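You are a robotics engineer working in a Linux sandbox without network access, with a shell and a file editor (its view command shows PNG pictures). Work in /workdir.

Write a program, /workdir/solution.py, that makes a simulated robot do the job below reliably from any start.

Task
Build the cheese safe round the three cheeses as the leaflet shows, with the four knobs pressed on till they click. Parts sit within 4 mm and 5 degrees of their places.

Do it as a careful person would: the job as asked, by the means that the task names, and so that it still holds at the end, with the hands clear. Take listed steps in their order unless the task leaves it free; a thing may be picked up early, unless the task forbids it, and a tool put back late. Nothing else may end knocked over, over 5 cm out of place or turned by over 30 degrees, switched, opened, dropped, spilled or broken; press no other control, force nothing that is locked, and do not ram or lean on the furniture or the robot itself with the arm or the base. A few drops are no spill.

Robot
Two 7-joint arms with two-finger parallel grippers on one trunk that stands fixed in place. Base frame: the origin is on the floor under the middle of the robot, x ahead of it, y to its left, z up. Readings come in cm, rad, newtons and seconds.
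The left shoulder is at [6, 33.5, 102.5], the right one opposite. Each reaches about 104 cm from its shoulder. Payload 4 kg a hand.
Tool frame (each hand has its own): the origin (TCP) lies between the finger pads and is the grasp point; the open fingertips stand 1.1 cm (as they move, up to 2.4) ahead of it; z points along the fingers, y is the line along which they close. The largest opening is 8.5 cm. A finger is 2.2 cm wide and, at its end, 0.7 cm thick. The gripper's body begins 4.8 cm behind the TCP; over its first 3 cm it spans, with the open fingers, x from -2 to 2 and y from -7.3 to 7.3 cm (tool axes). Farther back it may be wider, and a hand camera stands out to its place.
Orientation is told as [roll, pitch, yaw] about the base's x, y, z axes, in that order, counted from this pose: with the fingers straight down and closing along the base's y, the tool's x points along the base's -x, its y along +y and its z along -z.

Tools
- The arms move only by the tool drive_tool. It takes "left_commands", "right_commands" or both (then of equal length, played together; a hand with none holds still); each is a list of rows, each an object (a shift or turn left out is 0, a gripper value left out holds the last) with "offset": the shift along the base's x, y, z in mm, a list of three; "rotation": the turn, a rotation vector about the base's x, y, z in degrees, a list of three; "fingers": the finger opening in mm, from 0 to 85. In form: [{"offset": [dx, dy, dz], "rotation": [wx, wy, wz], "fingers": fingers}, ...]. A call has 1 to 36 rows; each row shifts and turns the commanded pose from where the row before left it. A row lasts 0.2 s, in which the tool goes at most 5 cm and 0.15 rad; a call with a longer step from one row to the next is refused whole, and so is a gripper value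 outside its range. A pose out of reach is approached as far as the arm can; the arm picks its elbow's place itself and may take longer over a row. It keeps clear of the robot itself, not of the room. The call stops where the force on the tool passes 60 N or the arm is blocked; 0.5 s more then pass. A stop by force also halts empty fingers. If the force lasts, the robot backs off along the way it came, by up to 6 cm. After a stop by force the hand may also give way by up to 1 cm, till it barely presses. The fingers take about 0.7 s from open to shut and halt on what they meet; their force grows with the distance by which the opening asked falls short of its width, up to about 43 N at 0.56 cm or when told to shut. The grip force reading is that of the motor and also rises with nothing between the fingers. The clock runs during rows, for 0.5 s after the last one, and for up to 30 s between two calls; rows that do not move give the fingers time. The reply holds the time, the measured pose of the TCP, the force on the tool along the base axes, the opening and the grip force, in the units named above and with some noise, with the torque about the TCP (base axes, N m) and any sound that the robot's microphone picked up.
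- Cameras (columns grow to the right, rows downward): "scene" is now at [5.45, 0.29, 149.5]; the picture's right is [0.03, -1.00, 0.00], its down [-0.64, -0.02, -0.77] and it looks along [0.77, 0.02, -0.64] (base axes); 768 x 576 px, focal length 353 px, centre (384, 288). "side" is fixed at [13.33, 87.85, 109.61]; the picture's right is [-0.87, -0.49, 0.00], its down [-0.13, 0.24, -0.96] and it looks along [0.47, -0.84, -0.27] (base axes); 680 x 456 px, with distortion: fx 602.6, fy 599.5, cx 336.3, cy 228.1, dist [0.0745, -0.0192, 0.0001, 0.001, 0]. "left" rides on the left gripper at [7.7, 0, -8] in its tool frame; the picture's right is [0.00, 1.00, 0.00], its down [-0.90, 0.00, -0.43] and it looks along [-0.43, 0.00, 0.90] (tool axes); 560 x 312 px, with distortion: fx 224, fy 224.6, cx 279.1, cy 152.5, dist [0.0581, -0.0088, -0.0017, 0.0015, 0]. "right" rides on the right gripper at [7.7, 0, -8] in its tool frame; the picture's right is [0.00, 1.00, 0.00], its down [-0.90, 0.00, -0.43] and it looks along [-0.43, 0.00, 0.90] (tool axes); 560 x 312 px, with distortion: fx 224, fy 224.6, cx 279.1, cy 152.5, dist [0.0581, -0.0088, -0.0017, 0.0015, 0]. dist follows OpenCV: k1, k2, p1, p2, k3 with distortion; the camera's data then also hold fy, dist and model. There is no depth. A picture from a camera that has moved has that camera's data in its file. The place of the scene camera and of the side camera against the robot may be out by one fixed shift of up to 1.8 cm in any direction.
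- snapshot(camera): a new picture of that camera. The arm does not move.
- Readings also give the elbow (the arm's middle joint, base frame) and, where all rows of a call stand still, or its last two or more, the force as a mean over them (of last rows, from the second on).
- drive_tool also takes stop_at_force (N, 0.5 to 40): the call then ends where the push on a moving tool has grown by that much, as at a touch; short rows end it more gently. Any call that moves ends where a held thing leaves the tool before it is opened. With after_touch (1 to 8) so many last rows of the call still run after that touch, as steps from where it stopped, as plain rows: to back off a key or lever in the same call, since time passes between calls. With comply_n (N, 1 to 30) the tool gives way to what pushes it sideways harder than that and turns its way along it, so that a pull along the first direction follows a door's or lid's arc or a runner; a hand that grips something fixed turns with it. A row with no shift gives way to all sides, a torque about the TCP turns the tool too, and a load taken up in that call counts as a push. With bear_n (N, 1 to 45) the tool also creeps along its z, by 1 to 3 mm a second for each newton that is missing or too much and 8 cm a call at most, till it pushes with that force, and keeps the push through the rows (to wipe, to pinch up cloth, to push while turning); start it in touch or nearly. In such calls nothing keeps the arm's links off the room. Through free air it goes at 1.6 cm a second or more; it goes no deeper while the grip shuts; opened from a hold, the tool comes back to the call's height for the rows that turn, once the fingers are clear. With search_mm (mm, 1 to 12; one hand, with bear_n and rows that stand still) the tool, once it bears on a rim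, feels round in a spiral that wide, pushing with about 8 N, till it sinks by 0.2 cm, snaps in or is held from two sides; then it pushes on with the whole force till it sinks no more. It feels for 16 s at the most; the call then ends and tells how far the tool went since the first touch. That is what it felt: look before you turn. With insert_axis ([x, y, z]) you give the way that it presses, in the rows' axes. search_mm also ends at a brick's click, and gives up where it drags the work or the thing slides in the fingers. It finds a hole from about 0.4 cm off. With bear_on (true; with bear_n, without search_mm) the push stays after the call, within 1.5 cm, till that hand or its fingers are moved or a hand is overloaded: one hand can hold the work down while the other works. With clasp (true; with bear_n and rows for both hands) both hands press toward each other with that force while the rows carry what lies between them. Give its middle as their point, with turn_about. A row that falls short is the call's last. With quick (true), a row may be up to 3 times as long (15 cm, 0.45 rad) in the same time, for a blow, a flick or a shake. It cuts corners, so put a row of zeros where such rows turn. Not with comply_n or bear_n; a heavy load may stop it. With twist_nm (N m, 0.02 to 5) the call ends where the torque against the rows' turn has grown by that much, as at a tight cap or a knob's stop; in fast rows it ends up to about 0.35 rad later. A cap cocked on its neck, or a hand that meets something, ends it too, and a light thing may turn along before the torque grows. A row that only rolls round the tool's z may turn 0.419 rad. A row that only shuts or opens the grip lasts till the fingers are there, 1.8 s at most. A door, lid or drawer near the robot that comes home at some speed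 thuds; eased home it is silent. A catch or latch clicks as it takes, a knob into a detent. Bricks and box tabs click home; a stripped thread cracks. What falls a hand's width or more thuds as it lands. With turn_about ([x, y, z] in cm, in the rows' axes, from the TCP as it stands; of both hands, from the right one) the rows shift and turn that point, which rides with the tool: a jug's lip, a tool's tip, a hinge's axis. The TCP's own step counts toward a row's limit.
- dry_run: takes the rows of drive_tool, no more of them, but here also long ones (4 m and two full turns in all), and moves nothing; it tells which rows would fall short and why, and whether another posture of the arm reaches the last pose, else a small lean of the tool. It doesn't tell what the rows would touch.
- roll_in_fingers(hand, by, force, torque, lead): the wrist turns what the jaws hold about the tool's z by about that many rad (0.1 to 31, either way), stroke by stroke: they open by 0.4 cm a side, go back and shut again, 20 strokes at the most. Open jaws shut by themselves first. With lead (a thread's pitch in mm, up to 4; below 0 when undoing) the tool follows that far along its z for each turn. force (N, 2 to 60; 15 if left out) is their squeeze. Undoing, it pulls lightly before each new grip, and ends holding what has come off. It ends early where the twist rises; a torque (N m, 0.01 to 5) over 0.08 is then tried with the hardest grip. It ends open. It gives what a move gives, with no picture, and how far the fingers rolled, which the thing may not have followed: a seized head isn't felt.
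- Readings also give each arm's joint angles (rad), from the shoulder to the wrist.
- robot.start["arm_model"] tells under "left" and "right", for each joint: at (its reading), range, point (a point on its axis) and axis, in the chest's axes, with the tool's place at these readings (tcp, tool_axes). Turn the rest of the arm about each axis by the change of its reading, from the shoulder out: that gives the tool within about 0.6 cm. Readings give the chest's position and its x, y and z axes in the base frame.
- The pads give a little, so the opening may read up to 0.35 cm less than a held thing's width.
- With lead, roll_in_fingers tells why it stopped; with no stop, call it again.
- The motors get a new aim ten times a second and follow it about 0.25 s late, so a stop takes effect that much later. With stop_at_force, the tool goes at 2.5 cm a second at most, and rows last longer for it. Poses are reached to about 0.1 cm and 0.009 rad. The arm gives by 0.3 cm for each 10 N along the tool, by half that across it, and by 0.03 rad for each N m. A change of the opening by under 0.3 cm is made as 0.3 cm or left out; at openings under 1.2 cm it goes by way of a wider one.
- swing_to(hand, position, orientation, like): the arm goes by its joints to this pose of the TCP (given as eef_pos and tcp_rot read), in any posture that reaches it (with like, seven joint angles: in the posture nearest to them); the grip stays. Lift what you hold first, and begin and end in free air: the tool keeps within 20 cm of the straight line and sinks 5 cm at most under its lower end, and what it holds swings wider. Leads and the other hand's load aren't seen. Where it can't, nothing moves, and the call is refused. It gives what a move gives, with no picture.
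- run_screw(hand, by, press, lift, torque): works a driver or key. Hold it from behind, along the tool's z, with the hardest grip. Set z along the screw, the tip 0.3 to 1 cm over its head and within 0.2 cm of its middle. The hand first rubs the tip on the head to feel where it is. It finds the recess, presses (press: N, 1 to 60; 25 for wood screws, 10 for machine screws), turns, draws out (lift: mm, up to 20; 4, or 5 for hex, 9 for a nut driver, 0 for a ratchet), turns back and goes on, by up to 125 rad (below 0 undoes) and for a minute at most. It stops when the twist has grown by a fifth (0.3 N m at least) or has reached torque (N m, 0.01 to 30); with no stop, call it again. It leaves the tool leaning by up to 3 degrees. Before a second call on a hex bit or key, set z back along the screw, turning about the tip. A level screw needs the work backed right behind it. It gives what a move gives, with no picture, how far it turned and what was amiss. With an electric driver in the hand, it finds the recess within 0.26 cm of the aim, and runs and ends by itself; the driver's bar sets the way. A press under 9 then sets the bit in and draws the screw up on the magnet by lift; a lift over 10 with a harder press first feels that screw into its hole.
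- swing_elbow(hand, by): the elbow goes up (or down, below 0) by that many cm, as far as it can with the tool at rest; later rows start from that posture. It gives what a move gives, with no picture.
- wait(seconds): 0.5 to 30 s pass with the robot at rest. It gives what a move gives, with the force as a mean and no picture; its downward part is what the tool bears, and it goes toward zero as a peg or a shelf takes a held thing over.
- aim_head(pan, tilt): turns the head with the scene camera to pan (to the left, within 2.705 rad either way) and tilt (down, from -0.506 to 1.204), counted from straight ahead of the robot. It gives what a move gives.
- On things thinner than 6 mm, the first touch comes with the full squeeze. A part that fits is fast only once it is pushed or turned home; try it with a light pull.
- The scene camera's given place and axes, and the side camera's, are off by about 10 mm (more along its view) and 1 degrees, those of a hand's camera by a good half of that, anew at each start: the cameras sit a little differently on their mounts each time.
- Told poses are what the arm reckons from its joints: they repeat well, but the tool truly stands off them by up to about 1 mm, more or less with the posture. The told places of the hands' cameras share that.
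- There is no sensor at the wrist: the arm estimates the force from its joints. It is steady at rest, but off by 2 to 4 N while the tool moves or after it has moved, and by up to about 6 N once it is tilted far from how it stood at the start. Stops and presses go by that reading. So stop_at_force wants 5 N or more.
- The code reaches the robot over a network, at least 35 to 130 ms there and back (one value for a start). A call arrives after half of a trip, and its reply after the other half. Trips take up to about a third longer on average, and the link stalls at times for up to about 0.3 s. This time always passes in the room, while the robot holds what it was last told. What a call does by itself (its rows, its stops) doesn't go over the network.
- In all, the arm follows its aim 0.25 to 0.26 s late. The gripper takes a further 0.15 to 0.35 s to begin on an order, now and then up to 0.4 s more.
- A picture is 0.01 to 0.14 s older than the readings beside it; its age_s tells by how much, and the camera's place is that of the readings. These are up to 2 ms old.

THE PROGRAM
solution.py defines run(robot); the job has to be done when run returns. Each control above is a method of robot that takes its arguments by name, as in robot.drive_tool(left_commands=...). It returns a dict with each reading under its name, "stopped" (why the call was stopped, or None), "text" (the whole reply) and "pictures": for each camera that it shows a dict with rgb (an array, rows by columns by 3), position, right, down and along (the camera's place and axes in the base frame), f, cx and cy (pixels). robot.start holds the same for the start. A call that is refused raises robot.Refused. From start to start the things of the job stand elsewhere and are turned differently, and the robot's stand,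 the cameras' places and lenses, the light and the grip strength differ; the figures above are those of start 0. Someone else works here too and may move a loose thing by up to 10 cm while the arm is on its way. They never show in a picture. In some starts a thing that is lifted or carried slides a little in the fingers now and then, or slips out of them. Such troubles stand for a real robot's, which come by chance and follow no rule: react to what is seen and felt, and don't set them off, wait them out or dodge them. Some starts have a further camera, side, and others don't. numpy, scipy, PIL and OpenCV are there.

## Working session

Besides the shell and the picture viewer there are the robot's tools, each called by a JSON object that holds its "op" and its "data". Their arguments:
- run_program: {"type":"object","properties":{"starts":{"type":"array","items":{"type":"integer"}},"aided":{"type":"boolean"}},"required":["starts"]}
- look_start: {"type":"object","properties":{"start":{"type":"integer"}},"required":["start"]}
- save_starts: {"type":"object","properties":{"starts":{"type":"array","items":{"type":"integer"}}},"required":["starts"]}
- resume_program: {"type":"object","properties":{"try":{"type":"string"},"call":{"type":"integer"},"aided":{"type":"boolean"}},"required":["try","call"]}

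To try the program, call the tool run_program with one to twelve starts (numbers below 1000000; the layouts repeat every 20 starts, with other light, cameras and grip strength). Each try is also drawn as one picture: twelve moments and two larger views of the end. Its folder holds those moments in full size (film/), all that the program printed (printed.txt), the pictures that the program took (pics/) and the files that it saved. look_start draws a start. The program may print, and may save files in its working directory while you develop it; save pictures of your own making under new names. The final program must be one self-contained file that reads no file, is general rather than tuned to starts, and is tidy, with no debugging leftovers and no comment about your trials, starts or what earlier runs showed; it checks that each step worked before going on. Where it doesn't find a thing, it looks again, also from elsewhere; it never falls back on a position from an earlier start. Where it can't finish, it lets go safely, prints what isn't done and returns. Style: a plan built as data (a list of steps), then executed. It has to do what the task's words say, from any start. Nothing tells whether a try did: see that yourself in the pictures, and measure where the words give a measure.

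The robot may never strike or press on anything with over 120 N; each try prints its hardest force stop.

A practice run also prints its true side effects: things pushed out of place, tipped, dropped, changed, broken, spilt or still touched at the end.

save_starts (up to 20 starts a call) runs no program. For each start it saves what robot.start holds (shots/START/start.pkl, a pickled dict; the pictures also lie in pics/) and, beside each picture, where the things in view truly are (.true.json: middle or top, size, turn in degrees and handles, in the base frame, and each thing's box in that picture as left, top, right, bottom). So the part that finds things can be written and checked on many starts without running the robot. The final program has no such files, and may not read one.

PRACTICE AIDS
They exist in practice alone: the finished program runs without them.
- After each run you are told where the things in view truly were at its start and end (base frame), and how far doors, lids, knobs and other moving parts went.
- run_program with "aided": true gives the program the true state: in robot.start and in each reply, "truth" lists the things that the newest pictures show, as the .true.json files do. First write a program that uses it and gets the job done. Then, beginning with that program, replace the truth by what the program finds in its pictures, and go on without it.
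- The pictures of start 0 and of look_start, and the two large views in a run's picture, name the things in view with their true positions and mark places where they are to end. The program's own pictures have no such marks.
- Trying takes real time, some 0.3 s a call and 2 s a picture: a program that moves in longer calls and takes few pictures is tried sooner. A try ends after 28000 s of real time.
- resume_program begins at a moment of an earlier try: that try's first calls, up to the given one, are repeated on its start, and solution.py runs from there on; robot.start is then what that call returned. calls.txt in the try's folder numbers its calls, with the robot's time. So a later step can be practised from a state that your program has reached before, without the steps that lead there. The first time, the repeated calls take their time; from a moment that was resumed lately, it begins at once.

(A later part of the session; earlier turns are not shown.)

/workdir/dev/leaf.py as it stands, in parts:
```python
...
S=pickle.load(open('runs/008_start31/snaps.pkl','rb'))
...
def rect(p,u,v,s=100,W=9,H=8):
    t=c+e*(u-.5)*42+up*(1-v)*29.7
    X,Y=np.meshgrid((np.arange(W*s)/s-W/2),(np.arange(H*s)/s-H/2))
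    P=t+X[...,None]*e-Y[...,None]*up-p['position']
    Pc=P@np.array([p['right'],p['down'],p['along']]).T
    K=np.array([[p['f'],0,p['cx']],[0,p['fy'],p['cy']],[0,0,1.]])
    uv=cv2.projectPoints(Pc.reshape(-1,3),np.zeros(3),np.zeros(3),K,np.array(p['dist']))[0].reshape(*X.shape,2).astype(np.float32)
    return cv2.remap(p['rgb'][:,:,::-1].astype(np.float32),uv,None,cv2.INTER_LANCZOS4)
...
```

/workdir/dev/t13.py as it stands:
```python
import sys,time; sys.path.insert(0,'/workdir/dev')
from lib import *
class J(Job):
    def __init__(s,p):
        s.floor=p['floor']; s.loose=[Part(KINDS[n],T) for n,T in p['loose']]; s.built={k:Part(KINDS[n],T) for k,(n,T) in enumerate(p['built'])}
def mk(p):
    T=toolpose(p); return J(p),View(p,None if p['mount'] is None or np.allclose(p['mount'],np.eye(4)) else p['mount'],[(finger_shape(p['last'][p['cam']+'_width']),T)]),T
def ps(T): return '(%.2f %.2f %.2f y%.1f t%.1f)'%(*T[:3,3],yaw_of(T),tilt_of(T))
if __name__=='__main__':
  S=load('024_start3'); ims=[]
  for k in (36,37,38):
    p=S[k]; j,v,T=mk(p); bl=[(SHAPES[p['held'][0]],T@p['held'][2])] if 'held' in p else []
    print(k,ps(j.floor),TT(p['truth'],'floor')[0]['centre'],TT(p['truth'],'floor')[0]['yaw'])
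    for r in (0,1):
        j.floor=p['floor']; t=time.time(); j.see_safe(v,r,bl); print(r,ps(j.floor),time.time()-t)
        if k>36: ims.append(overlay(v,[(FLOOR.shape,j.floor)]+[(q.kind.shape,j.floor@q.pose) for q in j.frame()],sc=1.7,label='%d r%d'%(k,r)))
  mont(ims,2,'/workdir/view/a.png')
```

```bash
cd /workdir/dev; sed -n 400,800p src/f_job.py; cat src/g_plan.py
```

```text
            taking, leaving = grasp.tool, self.floor @ grasp.seat @ grasp.grip
            slack = min(arm.slack(taking), arm.slack(shift(z=max(kind.stands, 3)) @ taking), self.reach(grasp, leaving))
            if slack >= 0:
                cost = (grasp.cost + 2 * max(0, 2 - slack) + abs(heading_of(leaving) - heading_of(taking)) / 400
                        + 10 * max(0, arm.sticks_out(taking), arm.sticks_out(leaving))
                        + 6 * sum(np.cos(np.radians(heading_of(taking) - np.array(part.barred))) ** 2))
                options += [(cost, grasp, 0.4, []), (cost + 25, grasp, 0.15, [])]
                options += [(cost + 50, grasp, 0.15, [RACK])] * (grasp.purpose == "move")
        for cost, grasp, margin, ignored in sorted(options, key=lambda option: option[0]):
            part, kind = grasp.part, grasp.kind
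            if (self.is_free(grasp.tool, kind.width + kind.play, margin, [part, *ignored])
                    and self.is_free(self.floor @ grasp.seat @ grasp.grip, kind.width + 0.8, margin, [part])):
                yield replace(grasp, cost=cost)

    def free_spot(self, knob):
        """A place on the tray, in the floor's frame, where there is room round a knob."""
        room = lambda place: min([6] + [apart(place, other.pose) for other in self.loose if other is not knob])
        spot = max((self.rack @ shift(-5.5, y) for y in (0, 5, -5, 7.5, -7.5)), key=room)
        return inverse(self.floor) @ shift(*spot[:3, 3]) @ turn(z=yaw_of(knob.pose))

    def seatings(self, part, name):
        kind = part.kind
        return [Grasp(name, part, kind.grip(heading, lean), SEATS[name][1] @ turn(z=way), "seat", pitch,
                      lean / 5 + abs(pitch))
                for heading, lean, pitch, way in itertools.product(kind.headings, kind.leans, kind.pitches, kind.ways)]

    def tippings(self, knob, name):
        """The grasps that tip a fallen knob onto its next face."""
        kind, spot = knob.kind, self.free_spot(knob)
        tipped = shift(z=1.35) @ turn(y=-TIP_UP) @ shift(z=-kind.hold)
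        return [Grasp(name, knob, kind.grip(heading, lean), spot @ turn(z=way) @ tipped, "tip up", cost=abs(lean) / 5)
                for heading, lean, way in itertools.product(kind.headings, kind.leans, kind.ways)]

    def cost_of_tipping(self, knob, name, place):
        """What it would take to tip a knob up if it lay in another place."""
        later, moved = copy.copy(self), Part(knob.kind, self.floor @ place)
        later.loose = [moved if part is knob else part for part in self.loose]
        return next((grasp.cost for grasp in later.workable(later.tippings(moved, name))), 99)

    def moves(self, knob, name):
        """The grasps that move a knob to where it is easier to get at. A lying one is best taken by its ends."""
        kind, lying, ideas = knob.kind, knob.kind is LYING_KNOB, []
        for way in kind.ways:
            place = self.free_spot(knob) @ turn(z=way)
            cost = 50 + (self.cost_of_tipping(knob, name, place) if lying else 0)
            for heading in every(15):
                askew = 10 * abs(np.cos(np.radians(heading))) * (1 + abs(np.sin(np.radians(heading))))
                ideas.append(Grasp(name, knob, kind.grip(heading, 0), place, "move", cost=cost + askew * lying))
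        return ideas

    def best_grasp(self, part, name):
        grasp = next(self.workable((self.tippings if part.kind.fallen else self.seatings)(part, name)), None)
        if part.kind.name == KNOB.name and (part.barred or not grasp or grasp.cost > 50):
            return next(self.workable(self.moves(part, name)), grasp)
        return grasp

    def choose(self, name):
        options = [self.best_grasp(part, name) for part in self.loose if part.kind.name == SEATS[name][0].name]
        if not any(options):
            raise Trouble(f"there is no way to take the {name} to its place")
        return min(filter(None, options), key=lambda grasp: grasp.cost + apart(grasp.part.pose, self.floor) / 100)

    def approach(self, name):
        """Goes over a part and looks, till it is where the grasp expects it."""
        sought = SEATS[name][0]
        arm = self.use(sought.hand)
        for _ in range(6):
            if self.missing(sought):
                self.take_stock(sought.hand, [self.vacant[sought.name]] if sought.name in self.vacant else [])
            for knob in [part for part in self.loose if part.unsure]:
                self.survey(knob)
            if self.missing(sought):
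                continue
            grasp = self.choose(name)
            part, kind, expected = grasp.part, grasp.kind, grasp.tool
            arm.fingers(kind.width + kind.play)
            arm.travel(arm.within_reach(shift(z=kind.reach_over + 4.5) @ expected), CLEAR + 2)
            view = arm.view().among(self.bodies([part]))
            found = self.see_part(view, part)
            if not found:
                self.loose.remove(part)
                self.vacant.setdefault(sought.name, part.pose)
                continue
            part.pose, rack = found[0].pose, self.rack
            if sought is KNOB:
                self.see_rack(view)
            moved = max(apart(expected, grasp.tool), 2 * apart(rack, self.rack))
            if moved < 1 and abs(wrap(heading_of(expected) - heading_of(grasp.tool))) < 10:
                return grasp, view
        raise Trouble(f"the {sought.name} is not where it was seen")

    def straddle(self, grasp, earlier):
        """Lowers the open fingers round the part, and centres them on what a last look shows.

        A knob that is only to be moved is taken by its top if the fingers come to rest on something beside it.
        """
        part, kind, arm, tool = grasp.part, grasp.kind, self.arms[grasp.kind.hand], grasp.tool
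        over = shift(z=kind.reach_over + 0.6) @ tool
        arm.go(over)
        arm.settle(over, (0, 0, 2), 0.08)
        spread = kind.doubt * (0.6, 0.6, 2.5, 1, 1, 0.6)
        short = arm.sink(tool, 0.4, 12)
        if short > 0.3:
            part.barred += (heading_of(tool),)
            if grasp.purpose != "move" or short > kind.reach_over - 0.4:
                raise Trouble(f"the fingers met something on their way to the {kind.name}")
            clear = shift(z=short + 0.2)
            grasp.grip, tool, spread[2] = clear @ grasp.grip, clear @ tool, 0
            arm.go(tool)
        view = arm.view().among(self.bodies([part]))
        seen = best_fit([earlier, view], kind.shape, [part.pose], spread, kind.handle(part.pose))
        if min(seen.support, fit([view], kind.shape, seen.pose, spread / 3).support + 0.1) < kind.evidence:
            raise Trouble(f"the {kind.name} is not between the fingers")
        part.pose = seen.pose
        if np.linalg.norm((grasp.tool - tool)[:3, 3]) > 0.8:
            raise Trouble(f"the {kind.name} is not midway between the fingers")
        arm.settle(grasp.tool, (0, 0, 2), 0.06)

    def pick(self, name):
        grasp, view = self.approach(name)
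        kind, arm = grasp.kind, self.arms[grasp.kind.hand]
        self.straddle(grasp, view)
        give = 0.9 if grasp.purpose == "move" else 0.35
        if not (arm.take_softly(kind.width, kind.soft) if kind.soft else arm.take(kind.width, give)):
            arm.fingers(kind.width + kind.play)
            raise Trouble(f"the fingers missed the {kind.name}")
        self.loose.remove(grasp.part)
        self.held = grasp
        self.vacant.setdefault(kind.name, grasp.part.pose)
        off = apply(inverse(arm.pose), grasp.tool[:3, 3]) * (1, 0, 1)
        grasp.in_hand = grasp.as_taken = shift(*off) @ inverse(grasp.grip)
        arm.go(shift(z=max(kind.stands, 1)) @ arm.pose, 0.8)

    def fetch(self, name):
        """Ends with a part in the hand that can go on the seat as it is held."""
        kind = SEATS[name][0]
        for _ in range(12):
            grasp = self.held
            if grasp is None:
                self.draw_floor_near()
                if kind is ROOF:
                    self.measure_for(self.choose(name))
                self.pick(name)
            elif grasp.purpose != "seat":
                self.put_down(grasp, self.floor @ grasp.seat, unsure=True)
            elif self.reach(grasp, self.floor @ grasp.seat @ inverse(grasp.in_hand)) < -1:
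                self.put_down(grasp, grasp.part.pose)
            else:
                return grasp
        raise Trouble(f"no {kind.name} could be taken up the right way")

    def measure_for(self, grasp):
        """Looks at the safe from where the hand will be, before it holds a part that hides the safe."""
        arm = self.use(grasp.kind.hand)
        arm.fingers(WIDE)
        for _ in range(3):
            before = self.floor
            arm.travel(arm.within_reach(shift(z=5) @ before @ grasp.seat @ grasp.grip), CLEAR + 3)
            if self.see_safe(arm.view(), 12) and apart(before, self.floor) < 1:
                return
        raise Trouble("the safe is not where it was seen")

    # ---- seating it

    def watch(self, grasp):
        """Measures a held pane near its seat with the other hand's camera."""
        arm, other, seat = self.arms["right"], self.arms["left"], self.floor @ grasp.seat
        middle = apply(seat, (0, 0, grasp.kind.entry + 3))
        stands = [other.looking_at(middle, heading, -35, 40) for heading in range(60, 145, 5)]

        def merit(stand):
            facing = abs(np.cos(np.radians(heading_of(stand) - yaw_of(seat))))
            return other.slack(stand) > 0.5, min(facing, 0.85), -abs(heading_of(stand) - 110)

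        stand = max(stands, key=merit)
        if apart(other.pose, stand) > 2:
            other.travel(stand, CLEAR + 5)
        view = other.view().among([(finger_shape(arm.reading("width")), arm.pose)])
        view.camera = self.true_camera(view.among([(grasp.kind.shape, arm.pose @ grasp.in_hand)]))
        grasp.in_hand = grasp.seen_from_side(view.among(self.bodies()), arm.pose)

    def look_past(self, grasp):
        """A view past the held part, which is measured in it unless it is a pane.

        A slide is believed only if it shows against a second background too. Then the hand has moved for that.
        """
        arm = self.arms[grasp.kind.hand]
        views = [arm.view()]
        in_hand = grasp.in_hand if grasp.kind.face else grasp.seen_in(views)
        if grasp.has_moved_to(in_hand):
            height = max(arm.pose[2, 3], self.carry_height(inverse(in_hand)))
            aside = shift(*-3 * unit(arm.pose[:3, 0] * (1, 1, 0))) @ at_level(arm.pose, height)
            arm.travel(arm.within_reach(aside), height)
            views.append(arm.view())
            in_hand = grasp.seen_in(views)
        grasp.in_hand = in_hand
        return views[-1].among([(grasp.kind.shape, arm.pose @ in_hand)])

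    def carry(self, grasp, goal):
        """Up with room to spare, as the part may slide down in the fingers, across and down."""
        self.arms[grasp.kind.hand].travel(goal, self.carry_height(inverse(grasp.in_hand)) + 2.2)

    def line_up(self, grasp):
        """Carries the part to the safe, and measures both in one picture."""
        kind, arm = grasp.kind, self.arms[grasp.kind.hand]
        toward, sideways, up = kind.glance
        sure = apart(arm.pose @ grasp.in_hand, self.floor @ grasp.seat) < 1
        for radius in (0, 0, 3, 14, 14, 14):
            entry = shift(z=kind.entry) @ self.floor @ grasp.seat @ inverse(grasp.in_hand)
            if self.reach(grasp, entry) < -1:
                raise Trouble(f"the seat of the {grasp.name} is out of reach")
            stands = [shift(*apply(turn(z=heading_of(entry)), (toward, side * sideways, up))) @ entry for side in (1, -1)]
            stand = min(stands, key=lambda pose: apart(pose, shift(*arm.shoulder)))
            height = self.carry_height(inverse(grasp.in_hand))
            low = stand[2, 3] < height - 2
            stand = arm.within_reach(stand if sure and low else at_level(stand, max(height, stand[2, 3])))
            self.carry(grasp, stand)
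            before = self.floor
            steady = self.see_safe(self.look_past(grasp), radius) and apart(before, self.floor) < 0.8
            if kind.face:
                self.watch(grasp)
            if kind is ROOF and apart(before, self.floor) < 0.5:
                self.floor = before
            if steady and (sure or not low) and arm.pose[2, 3] < stand[2, 3] + 2:
                return
            sure = steady
        raise Trouble("the safe is not where it was seen")

    def in_grooves(self, grasp):
        """Whether the held pane is seen upright and midway between its posts."""
        arm = self.arms[grasp.kind.hand]
        if not self.see_safe(self.look_past(grasp)):
            return False
        if (arm.pose @ grasp.in_hand)[2, 3] > TABLE + grasp.kind.entry / 2:
            self.watch(grasp)
        off = inverse(self.floor @ grasp.seat) @ arm.pose @ grasp.in_hand
        return np.linalg.norm(off[:2, 3]) < 0.5 and np.linalg.norm(rotation_vector(off)) < 3

    def lower(self, grasp, seated):
        """Lowers the held part till it is seated, and tells whether it got there."""
        kind, arm = grasp.kind, self.arms[grasp.kind.hand]
        room, first, pace, retreat = (0.9, 2.0, 0.3, 2.0) if kind.face else (0.5, 0.7, 0.15, 0.5)
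        over = shift(z=kind.entry + room) @ seated
        arm.go(at_level(over, max(arm.pose[2, 3], over[2, 3])))
        arm.go(over, 1.5)
        arm.settle(over, grasp.in_hand[:3, 3])
        stages = [(kind.entry - first, 0.1, 0.4)] * (kind.entry > 0) + [(-0.1, pace, 0.4 + kind.entry / 5)]
        for height, pace, allowed in stages:
            if arm.sink(shift(z=height) @ seated, pace) > allowed or kind.face and not self.in_grooves(grasp):
                arm.go(at_level(arm.pose, over[2, 3] + retreat), 1)
                return False
        return True

    def put_in(self, grasp):
        """Tries the seat, and a little to each side. What needs no holder is taken anew after that."""
        misses = [(0, 0), (0, 0), *circle(0.12, count=4)] if grasp.kind is not ROOF else [(0, 0)]
        for miss in misses:
            self.line_up(grasp)
            if self.lower(grasp, shift(*miss) @ self.floor @ grasp.seat @ inverse(grasp.in_hand)):
                return
        if not grasp.kind.stands and grasp.part.ground == TRAY:
            self.put_down(grasp, grasp.part.pose, unsure=grasp.kind is KNOB)
        raise Trouble(f"the {grasp.kind.name} would not go in")

    def put_down(self, grasp, place, unsure=False):
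        """Leaves the held part loose on its tray, in its holder if it has one."""
        arm, tool = self.arms[grasp.kind.hand], place @ inverse(grasp.in_hand)
        over = shift(z=grasp.kind.stands + 1.5) @ tool
        self.carry(grasp, over)
        for miss in [(0, 0), *circle(0.12, count=4)]:
            arm.settle(shift(*miss) @ over, grasp.in_hand[:3, 3])
            if arm.sink(shift(*miss, -0.05) @ tool, 0.15) < 1:
                break
            arm.go(over, 1)
        else:
            arm.sink(tool, 0.15)
        self.let_go(grasp)
        foot = place if grasp.purpose == "seat" else shift(*apply(place, (0, 0, grasp.kind.hold))[:2], TRAY)
        self.loose.append(Part(grasp.kind, foot, grasp.part.ground, unsure=unsure))

    def let_go(self, grasp):
        kind, arm = grasp.kind, self.arms[grasp.kind.hand]
        self.held = None
        arm.fingers(kind.width + 0.8)
        arm.go(shift(z=kind.reach_over + 1) @ arm.pose, 1.5)

    def inspect(self, name):
        """Makes sure that a built part sits on its seat. If it doesn't, it counts as loose again."""
        part = self.built[name]
        kind, arm = part.kind, self.use(part.kind.hand)
        top = apply(self.floor @ part.pose, (0, 0, kind.shape.height))
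        arm.go(arm.within_reach(at_level(arm.pose, max(arm.pose[2, 3] + 3, CLEAR + 2))))
        arm.fingers(WIDE)
        views = []
        for view in itertools.chain([arm.view()], self.views_of(arm, top, 22)):
            self.see_safe(view, 1) or self.see_safe(view, 14)
            place = self.floor @ part.pose
            views.append(view.among(self.bodies([part]) + [(FLOOR.shape, self.floor)]))
            found = self.see_part(views[-1], Part(kind, place, place[2, 3]))
            if found and kind.sits(place, found[0].pose):
                return
        del self.built[name]
        starts = [seen.pose for seen in found] + [shift(z=z) @ place for z in np.arange(0, kind.entry + 0.5, 0.5)]
        seen = best_fit(views, kind.shape, starts, kind.doubt * (1, 1, 3, 1, 1, 1))
        if seen.support > SEEN:
            self.loose.append(Part(kind, seen.pose, seen.pose[2, 3]))
        self.knob_fell |= kind is KNOB
        raise Trouble(f"the {name} is not on its seat")

    def build_in(self, name):
        """Puts a part on its seat unless it is there already, and checks it."""
        if name not in self.built:
            grasp = self.fetch(name)
            self.clicks_before = self.link.clicks
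            self.put_in(grasp)
            self.built[name] = Part(grasp.kind, grasp.seat)
            self.let_go(grasp)
        self.inspect(name)

    def fasten(self, name):
        self.build_in(name)
        if self.link.clicks == self.clicks_before:
            self.press_home(self.built[name])
            self.inspect(name)

    def press_home(self, knob):
        """Presses a knob with the shut fingertips till it clicks."""
        arm = self.arms[KNOB.hand]
        top = apply(self.floor @ knob.pose, (0, 0, KNOB.shape.height))
        touches = [hand_pose(top, yaw_of(self.floor), lean) @ shift(z=-pad_reach(0)) for lean in LEANS]
        touch = next((pose for pose in touches if arm.slack(shift(z=3) @ pose) > 0.5), touches[-1])
        arm.travel(shift(z=3) @ touch, touch[2, 3] + 3)
        arm.fingers(0)
        arm.go(shift(z=0.6) @ touch, 1.5)
        arm.settle(shift(z=0.6) @ touch, (0, 0, pad_reach(0)), 0.08)
        rest = arm.reading("force")[2]
        for _ in range(25):
            drift = (touch - arm.pose)[:2, 3]
            arm.drive([{"offset": [*(3 * drift), -1.5]}] * 2)
            too_far = arm.reading("force")[2] - rest > 38 or arm.pose[2, 3] < touch[2, 3] - 0.7
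            if self.link.clicks > self.clicks_before or too_far:
                break
        for _ in range(25):
            if arm.pose[2, 3] > touch[2, 3] + 0.3:
                break
            drift = (touch - arm.pose)[:2, 3]
            arm.drive([{"offset": [*(2 * drift), 2.5]}] * 3)
        arm.rise(touch[2, 3] + 3)
        if self.link.clicks == self.clicks_before:
            raise Trouble("the knob did not click")

    # ---- after trouble

    def note_slip(self, grasp, arm):
        """A part that slipped out is first sought on its seat, if it was over that, or else where it came from."""
        self.held = None
        if apart(arm.pose @ grasp.in_hand, self.floor @ grasp.seat) < 1 and grasp.purpose == "seat":
            self.built[grasp.name] = Part(grasp.kind, grasp.seat)
        elif grasp.kind.name == KNOB.name:
            self.knob_fell = True
        else:
            self.loose.append(grasp.part)

    def recover(self):
        """Brings the empty hands up, ready for another go."""
        for arm in self.arms.values():
            if not arm.grip:
                if self.held and self.held.kind.hand == arm.side:
                    self.note_slip(self.held, arm)
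                arm.fingers(min(WIDE, arm.reading("width") + 0.4))
                arm.rise(CLEAR + 3)
                arm.fingers(WIDE)

    def give_up(self):
        """Puts a held part back where it was taken from, and takes the hands clear."""
        self.recover()
        if self.held:
            self.put_down(self.held, self.held.part.pose)
        self.use(None)

# ---------------------------------------------------------------- the plan

ATTEMPTS = 6


@dataclass(frozen=True)
class Step:
    what: str
    action: callable
    arguments: tuple = ()


def seat(kind, x, y, z, yaw=0.0):
    return kind, shift(x, y, z) @ turn(z=yaw)


def each(verb, action, *names):
    return [Step(f"{verb} the {name}", action, (name,)) for name in names]


POST_FOOT = FLOOR_HEIGHT - TENON
ROOF_FOOT = POST_FOOT + POST_TOP
KNOB_FOOT = ROOF_FOOT + ROOF_THICKNESS + 0.1

# Where the leaflet shows each part, in the floor's frame.
SEATS = {"back left post": seat(POST, 7.2, 7.2, POST_FOOT, 0),
         "back right post": seat(POST, 7.2, -7.2, POST_FOOT, -90),
         "front left post": seat(POST, -7.2, 7.2, POST_FOOT, 90),
         "front right post": seat(POST, -7.2, -7.2, POST_FOOT, 180),
         "camembert": seat(CAMEMBERT, 2.4, 2.8, FLOOR_HEIGHT),
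         "blue cheese wedge": seat(WEDGE, 2.4, -3.4, FLOOR_HEIGHT),
         "gouda block": seat(GOUDA, -3.4, 0, FLOOR_HEIGHT, -90),
         "left panel": seat(PANEL, 0, 7.2, FLOOR_HEIGHT, 90),
         "back panel": seat(PANEL, 7.2, 0, FLOOR_HEIGHT),
         "right panel": seat(PANEL, 0, -7.2, FLOOR_HEIGHT, 90),
         "roof": seat(ROOF, 0, 0, ROOF_FOOT),
         "door": seat(DOOR, -7.2, 0, FLOOR_HEIGHT),
         "back left knob": seat(KNOB, 7.8, 7.8, KNOB_FOOT),
         "back right knob": seat(KNOB, 7.8, -7.8, KNOB_FOOT),
         "front left knob": seat(KNOB, -7.8, 7.8, KNOB_FOOT),
         "front right knob": seat(KNOB, -7.8, -7.8, KNOB_FOOT)}

PLAN = [
    Step("move the arms aside", Job.get_ready),
    Step("find the floor", Job.find_floor),
    Step("bring the floor within reach", Job.draw_floor_near),
    Step("calibrate the left camera", Job.calibrate_camera, ("left",)),
    Step("calibrate the right camera", Job.calibrate_camera, ("right",)),
    Step("find the posts, panels, door and knobs", Job.take_stock, ("right",)),
    Step("note where the rack is", Job.note_rack),
    *each("stand", Job.build_in, "back left post", "back right post", "front left post", "front right post"),
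    Step("find the cheeses and the roof", Job.take_stock, ("left",)),
    *each("set down", Job.build_in, "camembert", "blue cheese wedge", "gouda block"),
    *each("check", Job.build_in, "camembert", "blue cheese wedge"),
    *each("slide in", Job.build_in, "left panel", "back panel", "right panel"),
    *each("put on", Job.build_in, "roof"),
    *each("slide in", Job.build_in, "door"),
    *each("press on", Job.fasten, "back left knob", "back right knob", "front left knob", "front right knob"),
    Step("take the hands clear", Job.use, (None,)),
]


def carry_out(job, step):
    """Tries a step till it works. Returns the last trouble if it never does."""
    last = None
    for _ in range(ATTEMPTS):
        try:
            if last:
                job.recover()
            step.action(job, *step.arguments)
            return None
        except Trouble as trouble:
            last = trouble
    return last


def run(robot):
    job = Job(robot)
    for number, step in enumerate(PLAN):
        trouble = carry_out(job, step)
        if trouble:
            carry_out(job, Step("let go safely", Job.give_up))
            print(f"Stopped: {trouble}. Not done: " + "; ".join(s.what for s in PLAN[number:]))
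            return
    print("The cheese safe is built.")
```

```bash
cd /workdir; ls -la view/ | head -40; cat dev/leaf.py; cat dev/t45.py; cat dev/hooks.py
```

```text
total 24844
drwxr-xr-x 2 agent agent    4096 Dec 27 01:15 .
drwxr-xr-x 8 agent agent    4096 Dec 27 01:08 ..
-rw-r--r-- 1 agent agent 2821484 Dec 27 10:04 a.png
-rw-r--r-- 1 agent agent 3222407 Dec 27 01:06 b.png
-rw-r--r-- 1 agent agent 1121456 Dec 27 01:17 leaf3.png
-rw-r--r-- 1 agent agent 1286695 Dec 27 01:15 leaf4.png
-rw-r--r-- 1 agent agent 1200685 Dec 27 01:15 leaf5.png
-rw-r--r-- 1 agent agent 3580357 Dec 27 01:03 scenes.png
-rw-r--r-- 1 agent agent 2378391 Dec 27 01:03 scenes0.png
-rw-r--r-- 1 agent agent 2465588 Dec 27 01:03 scenes1.png
-rw-r--r-- 1 agent agent 2258649 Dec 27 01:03 scenes2.png
-rw-r--r-- 1 agent agent 2414627 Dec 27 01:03 scenes3.png
-rw-r--r-- 1 agent agent 2659378 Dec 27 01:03 scenes4.png
import numpy as np, cv2, pickle
from scipy.optimize import least_squares
S=pickle.load(open('runs/008_start31/snaps.pkl','rb'))
BL=np.array([76.862,28.368,74]);BR=np.array([79.725,-14.406,74])
e=(BR-BL)/np.linalg.norm(BR-BL); back=np.cross([0,0,1],e); c=(BL+BR)/2
up=back*np.sin(np.radians(28))+np.array([0,0,np.cos(np.radians(28))])
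def rect(p,u,v,s=100,W=9,H=8):
    t=c+e*(u-.5)*42+up*(1-v)*29.7
    X,Y=np.meshgrid((np.arange(W*s)/s-W/2),(np.arange(H*s)/s-H/2))
    P=t+X[...,None]*e-Y[...,None]*up-p['position']
    Pc=P@np.array([p['right'],p['down'],p['along']]).T
    K=np.array([[p['f'],0,p['cx']],[0,p['fy'],p['cy']],[0,0,1.]])
    uv=cv2.projectPoints(Pc.reshape(-1,3),np.zeros(3),np.zeros(3),K,np.array(p['dist']))[0].reshape(*X.shape,2).astype(np.float32)
    return cv2.remap(p['rgb'][:,:,::-1].astype(np.float32),uv,None,cv2.INTER_LANCZOS4)
for name,k,u,v in (('3',0,.62,.29),('4',4,.86,.29),('5',12,.14,.57)):
    ims=[rect(S[k+j],u,v) for j in range(4)]
    g0=cv2.cvtColor(ims[0],cv2.COLOR_BGR2GRAY); acc=[ims[0]]
    m=np.zeros(g0.shape,np.uint8); m[150:620,180:720]=1
    for i in ims[1:]:
        Wm=np.eye(3,dtype=np.float32)
        _,Wm=cv2.findTransformECC(g0,cv2.cvtColor(i,cv2.COLOR_BGR2GRAY),Wm,cv2.MOTION_HOMOGRAPHY,(3,200,1e-7),m,5)
        acc.append(cv2.warpPerspective(i,Wm,g0.shape[::-1],flags=cv2.INTER_CUBIC|cv2.WARP_INVERSE_MAP))
    a=np.mean(acc,0); a=a+0.8*(a-cv2.GaussianBlur(a,(0,0),4))
    cv2.imwrite(f'view/leaf{name}.png',cv2.resize(np.clip(a*1.3,0,255).astype(np.uint8)[60:760,120:780],None,fx=1.6,fy=1.6,interpolation=cv2.INTER_CUBIC))
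"""tones of the gouda's ends, with the truth"""
import sys,time; sys.path.insert(0,'/workdir/dev')
from t13 import *
R=[]
for f in sorted(glob.glob('/workdir/runs/0[234]*/snaps.pkl')):
  run=f.split('/')[-2]
  if int(run[:3])<28: continue
  S=pickle.load(open(f,'rb'))
  for k,p in enumerate(S):
    if p['cam']!='left' or p.get('mount') is None or not p.get('truth') or 'held' in p or not any(w in p['name'] for w in('gouda','cheeses','camembert','wedge')): continue
    t=TT(p['truth'],'gouda')
    if not t: continue
    j,v,T=mk(p); P=tpose(t[0],0); s=fit([v],GOUDA.shape,P,GOUDA.doubt*.5)
    if s.support<0.6: continue
    P=s.pose; v=v.among([b for b in j.bodies() if b[0] is not GOUDA.shape])
    for end in(1,-1):
        pts=np.array([(2.3*end,y,z) for y in(-.6,.6) for z in(1.1,1.5)])
        if not v.unhidden(GOUDA.shape,P,pts).all(): continue
        q=v.project(apply(P,[(2.3*end,-1.4,0),(2.3*end,1.4,0),(2.3*end,1.4,2.6),(2.3*end,-1.4,2.6)]))
        if (q<3).any() or (q>v.size-4).any(): continue
        area=abs(cv2.contourArea(q.astype(np.float32))); thick=area/max(np.linalg.norm(q[0]-q[1]),np.linalg.norm(q[1]-q[2]))
        tn=sample(v.tones,v.project(apply(P,pts))[None])[0].mean(0); top=sample(v.tones,v.project(apply(P,[(0,0,2.6)]))[None])[0,0]
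        R.append((end,thick,*tn,*top,P[2,3]>75.5,int(run[:3]),int(run.split('start')[1]),k))
R=np.array(R); np.save('/tmp/wax.npy',R)
for end in(1,-1):
  for onfloor in(0,1):
    for lo,hi in((0,2),(2,3),(3,4),(4,6),(6,8),(8,99)):
        r=R[(R[:,0]==end)&(R[:,1]>=lo)&(R[:,1]<hi)&(R[:,8]==onfloor)]
        if len(r): print(end,'floor' if onfloor else 'tray ',lo,hi,len(r),'rg',np.percentile(r[:,2],[0,50,100]).round(2),'gb',np.percentile(r[:,3],[0,50,100]).round(2),'L',np.percentile(r[:,4],[0,50,100]).round(2),'rg-gb',np.percentile(r[:,2]-r[:,3],[0,50,100]).round(2))


# ======== development hooks (not part of the final program)
import pickle, time, traceback, functools, inspect as _insp
_LOG=open('log.txt','w'); _SN=[]; _ST={'n':0,'step':'','truth':None,'job':None,'t0':time.time()}
np.set_printoptions(precision=2,suppress=True,linewidth=200)
def log(*a): print(*a,file=_LOG,flush=True)
def tilt_of(pose): return np.degrees(np.arccos(np.clip(abs(pose[2, 2]), 0, 1)))
def ps(T): return '(%.2f %.2f %.2f y%.1f t%.1f)'%(*T[:3,3],yaw_of(T),tilt_of(T))
def six(T): return '[%.2f %.2f %.2f | %.1f %.1f %.1f]'%(*T[:3,3],*rotation_vector(T))
_call=Link.call
def _c(self,tool,**a):
    r=_call(self,tool,**a); _ST['n']+=1
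    if 'truth' in r: _ST['truth']=r['truth']
    for h,sg in(('left',1),('right',-1)):
        if sg*r[h+'_elbow'][1]>max(59,_ST.get('el'+h,0)+1): log('    ELBOW #%d'%_ST['n'],tool,r[h+'_elbow'],r[h+'_eef_pos'],np.degrees(r[h+'_tcp_rot']).round(),np.round(r[h+'_joint angles'],1))
        _ST['el'+h]=max(_ST.get('el'+h,0),sg*r[h+'_elbow'][1])
    extra={k:v for k,v in r.items() if k not in self.robot.start and 'allow a turn' not in k and 'mean force' not in k and k!='truth'}
    h=a.get('hand') or ('left' if 'left_commands' in a else 'right')
    rows=a.get(h+'_commands',[])
    if r['stopped'] or extra or tool in('swing_elbow','swing_to') or (tool=='drive_tool' and 'click' in _ST['step'] and r[h+'_force'][2]>6) or 'stop_at_force' in a or 'bear_n' in a or 0:
        log('    #%d'%_ST['n'],'t%.0f'%r['clock'],h[0],{k:v for k,v in a.items() if 'commands' not in k} or rows[0].get('fingers',''),r[h+'_eef_pos'],'F',r[h+'_force'],'w',r[h+'_width'],r[h+'_grip_force'],str(r['stopped'] or '')[:150],str(extra or '')[:260])
    return r
Link.call=_c
def _p(self,camera):
    self.call('wait',seconds=0.5); r=self.robot.snapshot(camera=camera); _ST['n']+=1
    p=r['pictures'][camera]; q=dict(p); job=_ST['job']
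    q.update(cam=camera,name=_ST['step'],truth=r.get('truth'),last={k:v for k,v in self.readings.items() if k not in('pictures','truth','text')},
             mount=job.arms[camera].mount if camera in job.arms else None,floor=job.floor,rack=job.rack,call=_ST['n'],
             loose=[(x.kind.name,x.pose) for x in job.loose],built=[(x.kind.name,x.pose) for x in job.built.values()])
    _SN.append(q); _ST['pic']=len(_SN)-1
    if r.get('truth'): _ST['truth']=r['truth']
    return p
Link.picture=_p
_fit=fit
def fit(*a,**k):
    s=_fit(*a,**k); _ST.setdefault('fits',[]).append(s); return s
def _wrap(cls,name,after):
    f=getattr(cls,name)
    @functools.wraps(f)
    def g(self,*a,**k):
        _ST['fits']=[]; r=f(self,*a,**k); after(self,r,*a,**k); return r
    setattr(cls,name,g)
def _sup(): return ' '.join('%.2f'%s.support for s in sorted(_ST['fits'],key=lambda s:-s.support)[:5])
def _tr(name): return [(t['centre'],t['yaw'],t['tilt']) for t in (_ST['truth'] or []) if name in t['name']]
def _caller(): return [f.function for f in _insp.stack(0) if f.function in('recognise','approach','inspect','straddle','lower','survey')][:1]
_wrap(Job,'recognise',lambda s,r,view,kind,*a,**k: log('  p%d'%_ST['pic'],'recognise',kind.name,['%.0f,%.0f:%.2f'%(*x.pose[:2,3],x.support) for x in r]))
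_wrap(Job,'take_stock',lambda s,r,side,*a: log('  stock',[x.kind.name+ps(x.kind.handle(x.pose))[:-6] for x in s.loose if x.kind.hand==side]))
def _part(s,r,view,part):
    c=_caller()
    if c==['approach']: log('  p%d'%_ST['pic'],'near',part.kind.name,*([six(inverse(part.kind.handle(part.pose))@part.kind.handle(r[0].pose)),'%.2f'%r[0].support,ps(r[0].pose)] if r else ['NONE',_sup()]))
    if c==['inspect']: log('  p%d'%_ST['pic'],'inspect',*([six(inverse(part.kind.handle(part.pose))@part.kind.handle(r[0].pose)),'%.2f'%r[0].support] if r else ['NONE',_sup()]))
_wrap(Job,'see_part',_part)
_bf=best_fit
def best_fit(views,shape,poses,*a):
    r=_bf(views,shape,poses,*a)
    if len(views)>1: log('  p%d'%_ST['pic'],'twoview' if _caller()!=['survey'] else 'hypo',six(inverse(a[1])@r.pose@inverse(poses[0])@a[1] if a[1:] else inverse(poses[0])@r.pose),'%.2f'%r.support,ps(r.pose),*(['last %.2f'%_fit(views[-1:],shape,r.pose,a[0]/3).support] if a[1:] else []))
    return r
_wrap(Job,'see_safe',lambda s,r,*a,**k: log('  p%d'%_ST['pic'],'safe',bool(r),ps(s.floor),_sup(),_tr('floor')))
def _held(s,r,views):
    _SN[-1]['held']=(s.kind.name,s.in_hand,r); _SN[-1]['grasp']=(s.as_taken,_caller())
    pads=shift(z=pad_reach(s.kind.width)-s.kind.bite)
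    log('  p%d'%_ST['pic'],'held',six(inverse(pads)@r@inverse(s.in_hand)@pads),'%.2f'%_ST['fits'][0].support,'%.2f'%max(x.support for x in _ST['fits']),*(['2VIEWS'] if len(views)>1 else []),*(['entered'] if _caller()==['lower'] else []))
_wrap(Grasp,'seen_in',_held)
def _side(s,r,view,tool):
    _SN[-1]['side']=(s.kind.name,s.in_hand,r,tool,s.as_taken); b=best(_ST['fits']); pads=tool@s.pads
    log('  p%d'%_ST['pic'],'side',six(inverse(pads)@b.pose@inverse(tool@s.in_hand)@pads),_sup(),'->',six(inverse(s.pads)@r@inverse(s.as_taken)@s.pads))
_wrap(Grasp,'seen_from_side',_side)
_wrap(Job,'in_grooves',lambda s,r,g: log('  p%d'%_ST['pic'],'grooves',r,six(inverse(s.floor@g.seat)@s.arms['right'].pose@g.in_hand)))
_wrap(Job,'survey',lambda s,r,k: log('  p%d'%_ST['pic'],'SURVEY',[({UPTURNED_KNOB:'upturned',LYING_KNOB:'lying',KNOB:'upright'}.get(p.kind),ps(p.pose)) for p in s.loose[-1:]],_tr('knob')))
_wrap(Job,'put_down',lambda s,r,g,place,**k: log('  PUTDOWN',ps(place)))
_wrap(Job,'see_rack',lambda s,r,v: log('  p%d'%_ST['pic'],'rack',ps(s.rack),_sup()))
_wrap(Job,'pull_floor',lambda s,r,way: log('  pulled',way,ps(s.floor)))
_wrap(Job,'choose',lambda s,r,*a: log('  choose',ps(r.part.pose),'pick h%.0f lean %.0f pitch %.0f -> h%.0f cost %.1f '%(heading_of(r.tool),tilt_of(r.grip),r.pitch,heading_of(s.floor@r.seat@r.grip),r.cost)+r.purpose))
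def _slip(s,r,g,arm):
    log('  SLIP',g.name,'tool',ps(arm.pose),'picked',ps(g.part.pose)); s.link.picture(arm.side); log('  TRUTH',_tr(g.part.kind.name))
_wrap(Job,'note_slip',_slip)
_wrap(Job,'hints',lambda s,r,*a: log('  p%d'%_ST['pic'],'hints',['%s %.0f,%.0f:%.2f'%(k.name,*x.pose[:2,3],x.support) for k,x in r[:14]]))
_sq=Arm.squeeze
def _q(self,o):
    f=_sq(self,o); log('    squeeze #%d %.3f -> w %.2f F %.1f'%(_ST['n'],o,self.reading('width'),f),self.reading('eef_pos')); return f
Arm.squeeze=_q
_set=Arm.settle
def _s(self,goal,point,*a):
    n=_ST['n']; _set(self,goal,point,*a); _ST['n']-n>4 and log('    settle',_ST['n']-n,(apply(self.pose,point)-apply(goal,point)),'J',np.round(self.reading('joint angles'),1))
Arm.settle=_s
_cal=calibrate
def calibrate(*a):
    r=_cal(*a); log('  calibrate',six(r[0]),ps(r[1]),'%.3f'%r[2]); return r
_init=Job.__init__
_STATES=[]
def _i(self,robot):
    st=_ST.get('resume')
    if st: robot.start['arm_model']=st['model']
    _init(self,robot); _ST['job']=self
    if st:
        K={k.name:k for k in PARTS}; _ST['n']=st['n']; self.floor=st['floor']
        self.loose=[Part(K[n],T) for n,T in st['loose']]; self.built={n:Part(SEATS[n][0],T) for n,T in st['built'].items()}
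        self.loose=[p for p in self.loose if p.kind.name not in _ST.get('forget',())]
        for h in self.arms: self.arms[h].mount=st['mount'][h]
        self.vacant=dict(st.get('vacant') or _ST.get('vacant',{})); self.knob_fell=st.get('fell',False); self.rack=st.get('rack',_ST.get('rack'))
        for p in self.loose: p.unsure=p.kind is KNOB and (self.knob_fell or _ST.get('unsure',False))
        PLAN[:]=PLAN[[s.what for s in PLAN].index(st['what']):]
Job.__init__=_i
def _step(st):
    def act(job,*a):
        _STATES.append(dict(what=st.what,n=_ST['n'],vacant=dict(job.vacant),rack=job.rack,fell=job.knob_fell,floor=job.floor,loose=[(x.kind.name,x.pose) for x in job.loose],built={n:x.pose for n,x in job.built.items()},mount={h:a.mount for h,a in job.arms.items()},model=job.link.robot.start['arm_model']))
        _ST['step']=st.what; log('== %s  (call %d, %.0f s real)'%(st.what,_ST['n'],time.time()-_ST['t0']))
        try: return getattr(Job,st.action.__name__)(job,*a)
        except Trouble as e: log('  TROUBLE',repr(e)); raise
    return Step(st.what,act,st.arguments)
PLAN=[_step(s) for s in PLAN]
_run=run
def run(robot):
    try: _run(robot)
    except Exception as e: log(traceback.format_exc()); print('EXC',repr(e),_ST['step'])
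    finally: pickle.dump(_SN,open('snaps.pkl','wb')); pickle.dump(_STATES,open('states.pkl','wb')); log('elbows',_ST.get('elleft'),_ST.get('elright'),'calls',_ST['n'],'real %.0f'%(time.time()-_ST['t0']))
```

View /workdir/view/leaf3.png

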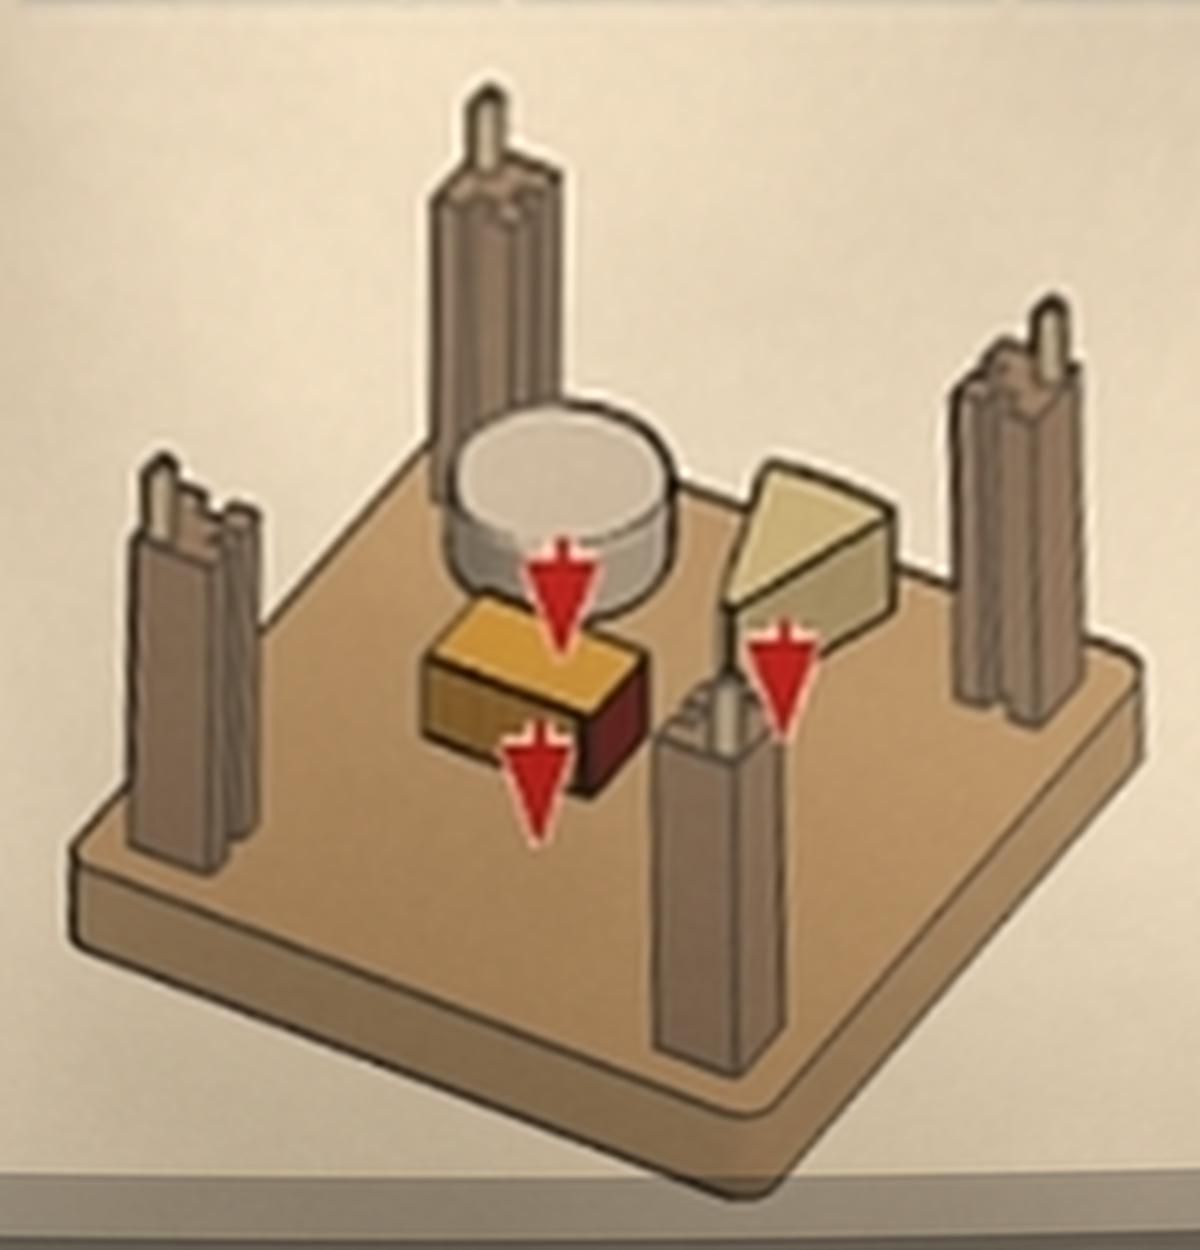

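```bash
cd /workdir; cat > dev/leaf6.py <<'EOF'
import numpy as np, cv2, pickle
exec(open('dev/leaf.py').read().split("for name,k,u,v")[0])
print(len(S),[ (i,np.round(p['position'],0)) for i,p in enumerate(S)])
import glob
print(glob.glob('runs/00[3-8]*'))
EOF
python3 dev/leaf6.py; ls runs/ | head -20
```

```text
20 [(0, array([77.,  2., 95.])), (1, array([77.,  1., 95.])), (2, array([77.,  2., 94.])), (3, array([77.,  1., 94.])), (4, array([78., -8., 95.])), (5, array([78., -8., 94.])), (6, array([78., -8., 94.])), (7, array([78., -9., 94.])), (8, array([77., 12., 95.])), (9, array([77., 12., 94.])), (10, array([76., 12., 94.])), (11, array([76., 12., 94.])), (12, array([72., 22., 88.])), (13, array([72., 21., 87.])), (14, array([72., 22., 87.])), (15, array([72., 21., 86.])), (16, array([73., -3., 87.])), (17, array([73., -3., 86.])), (18, array([73., -3., 86.])), (19, array([73., -3., 85.]))]
['runs/003_start10', 'runs/008_start31', 'runs/007_start4', 'runs/004_start10', 'runs/005_start10']
002_start10
003_start10
004_start10
005_start10
007_start4
008_start31
009_start31
010_start1
010_start3
010_start5
010_start6
011_start10
011_start18
012_start31
013_start31
014_start31
015_start31
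016_start31
017_start31
018_start31
```

View /workdir/view/leaf4.png

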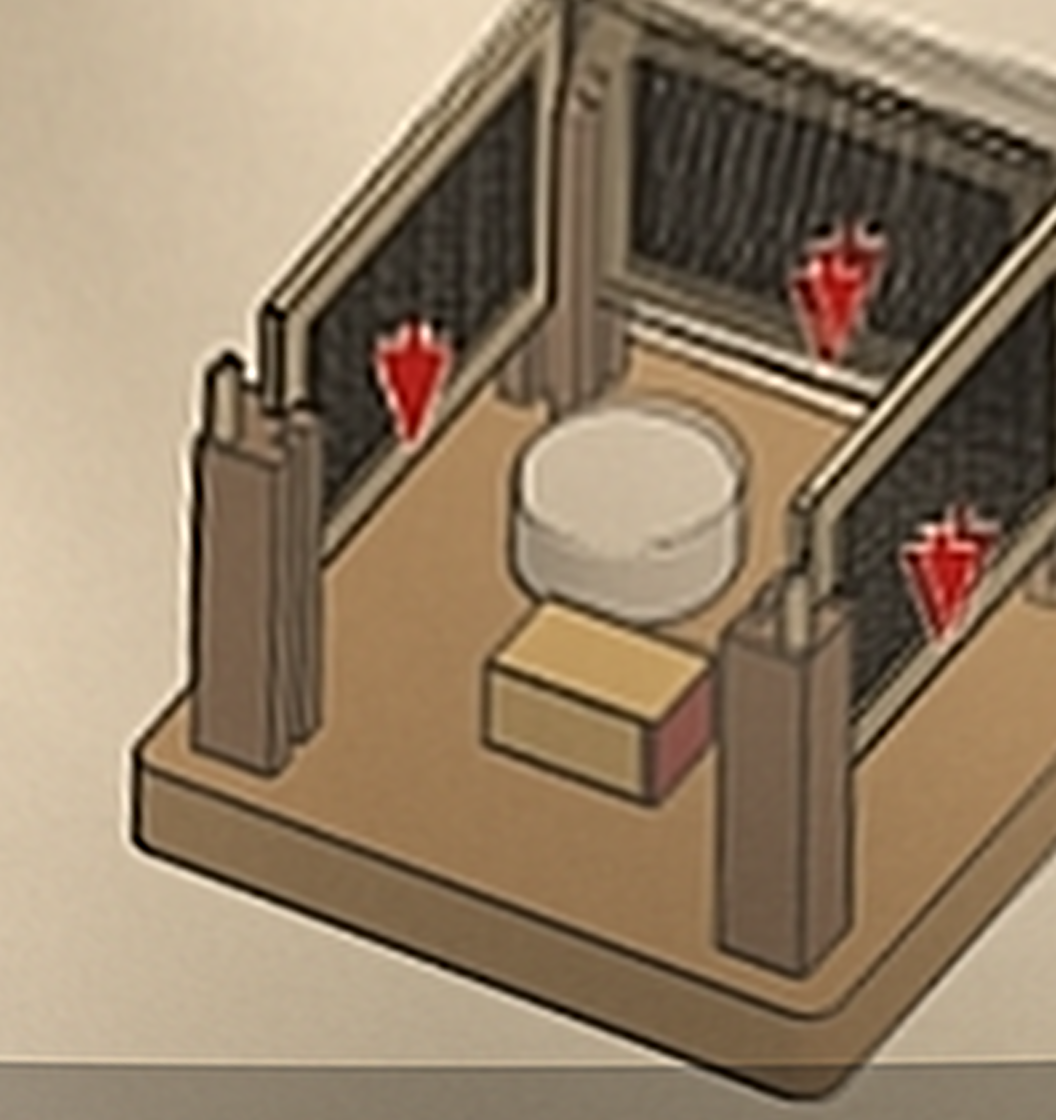

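View /workdir/view/leaf5.png

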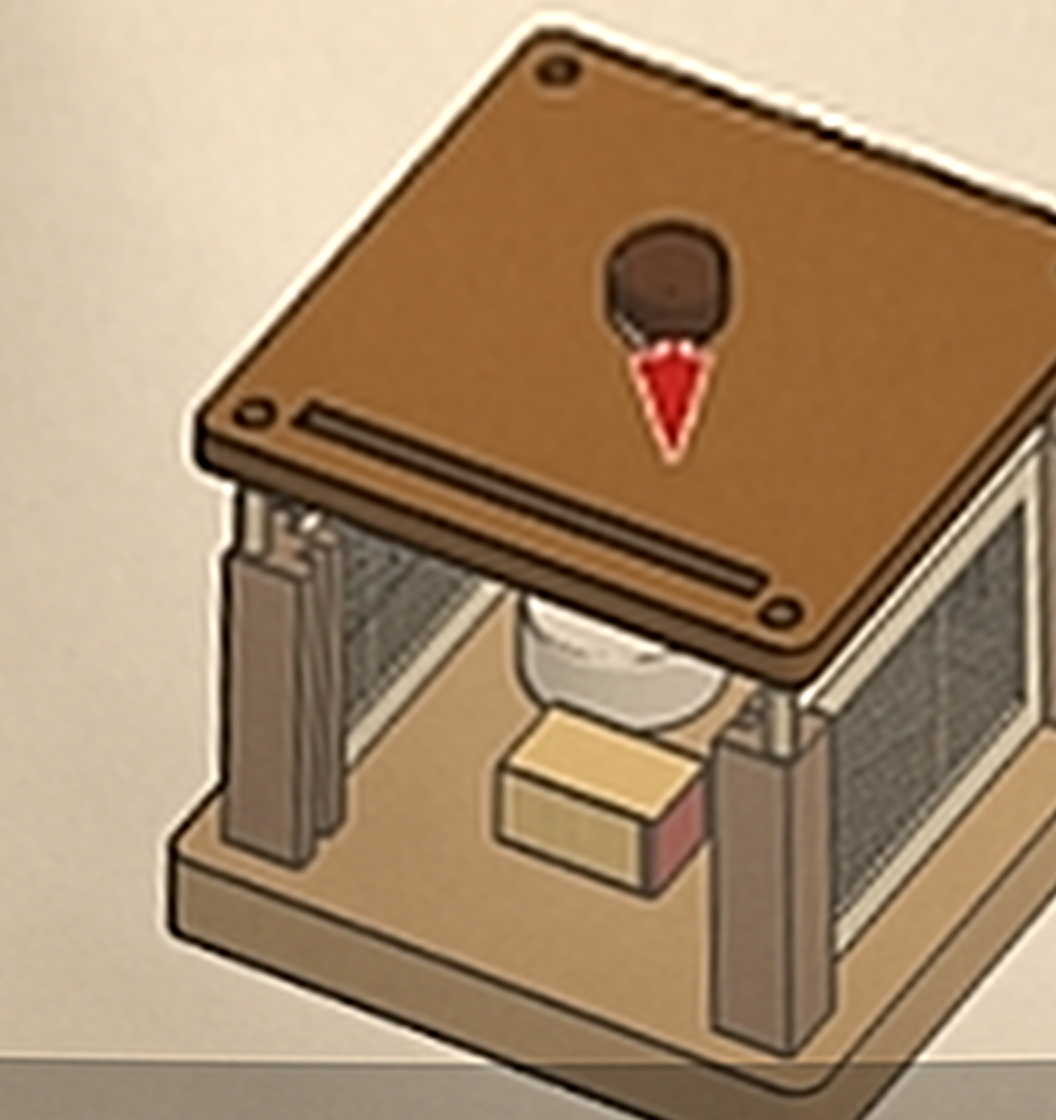

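```bash
cd /workdir; cat > dev/leaf6.py <<'EOF'
import numpy as np, cv2, pickle
exec(open('dev/leaf.py').read().split("for name,k,u,v")[0])
a=rect(S[1],.5,.5,36,46,33); b=rect(S[17],.5,.5,36,46,33)
cv2.imwrite('view/a.png',np.clip(np.vstack([a[:620],b[480:]])*1.3,0,255).astype(np.uint8))
EOF
python3 dev/leaf6.py
```

```text
(no output)
```

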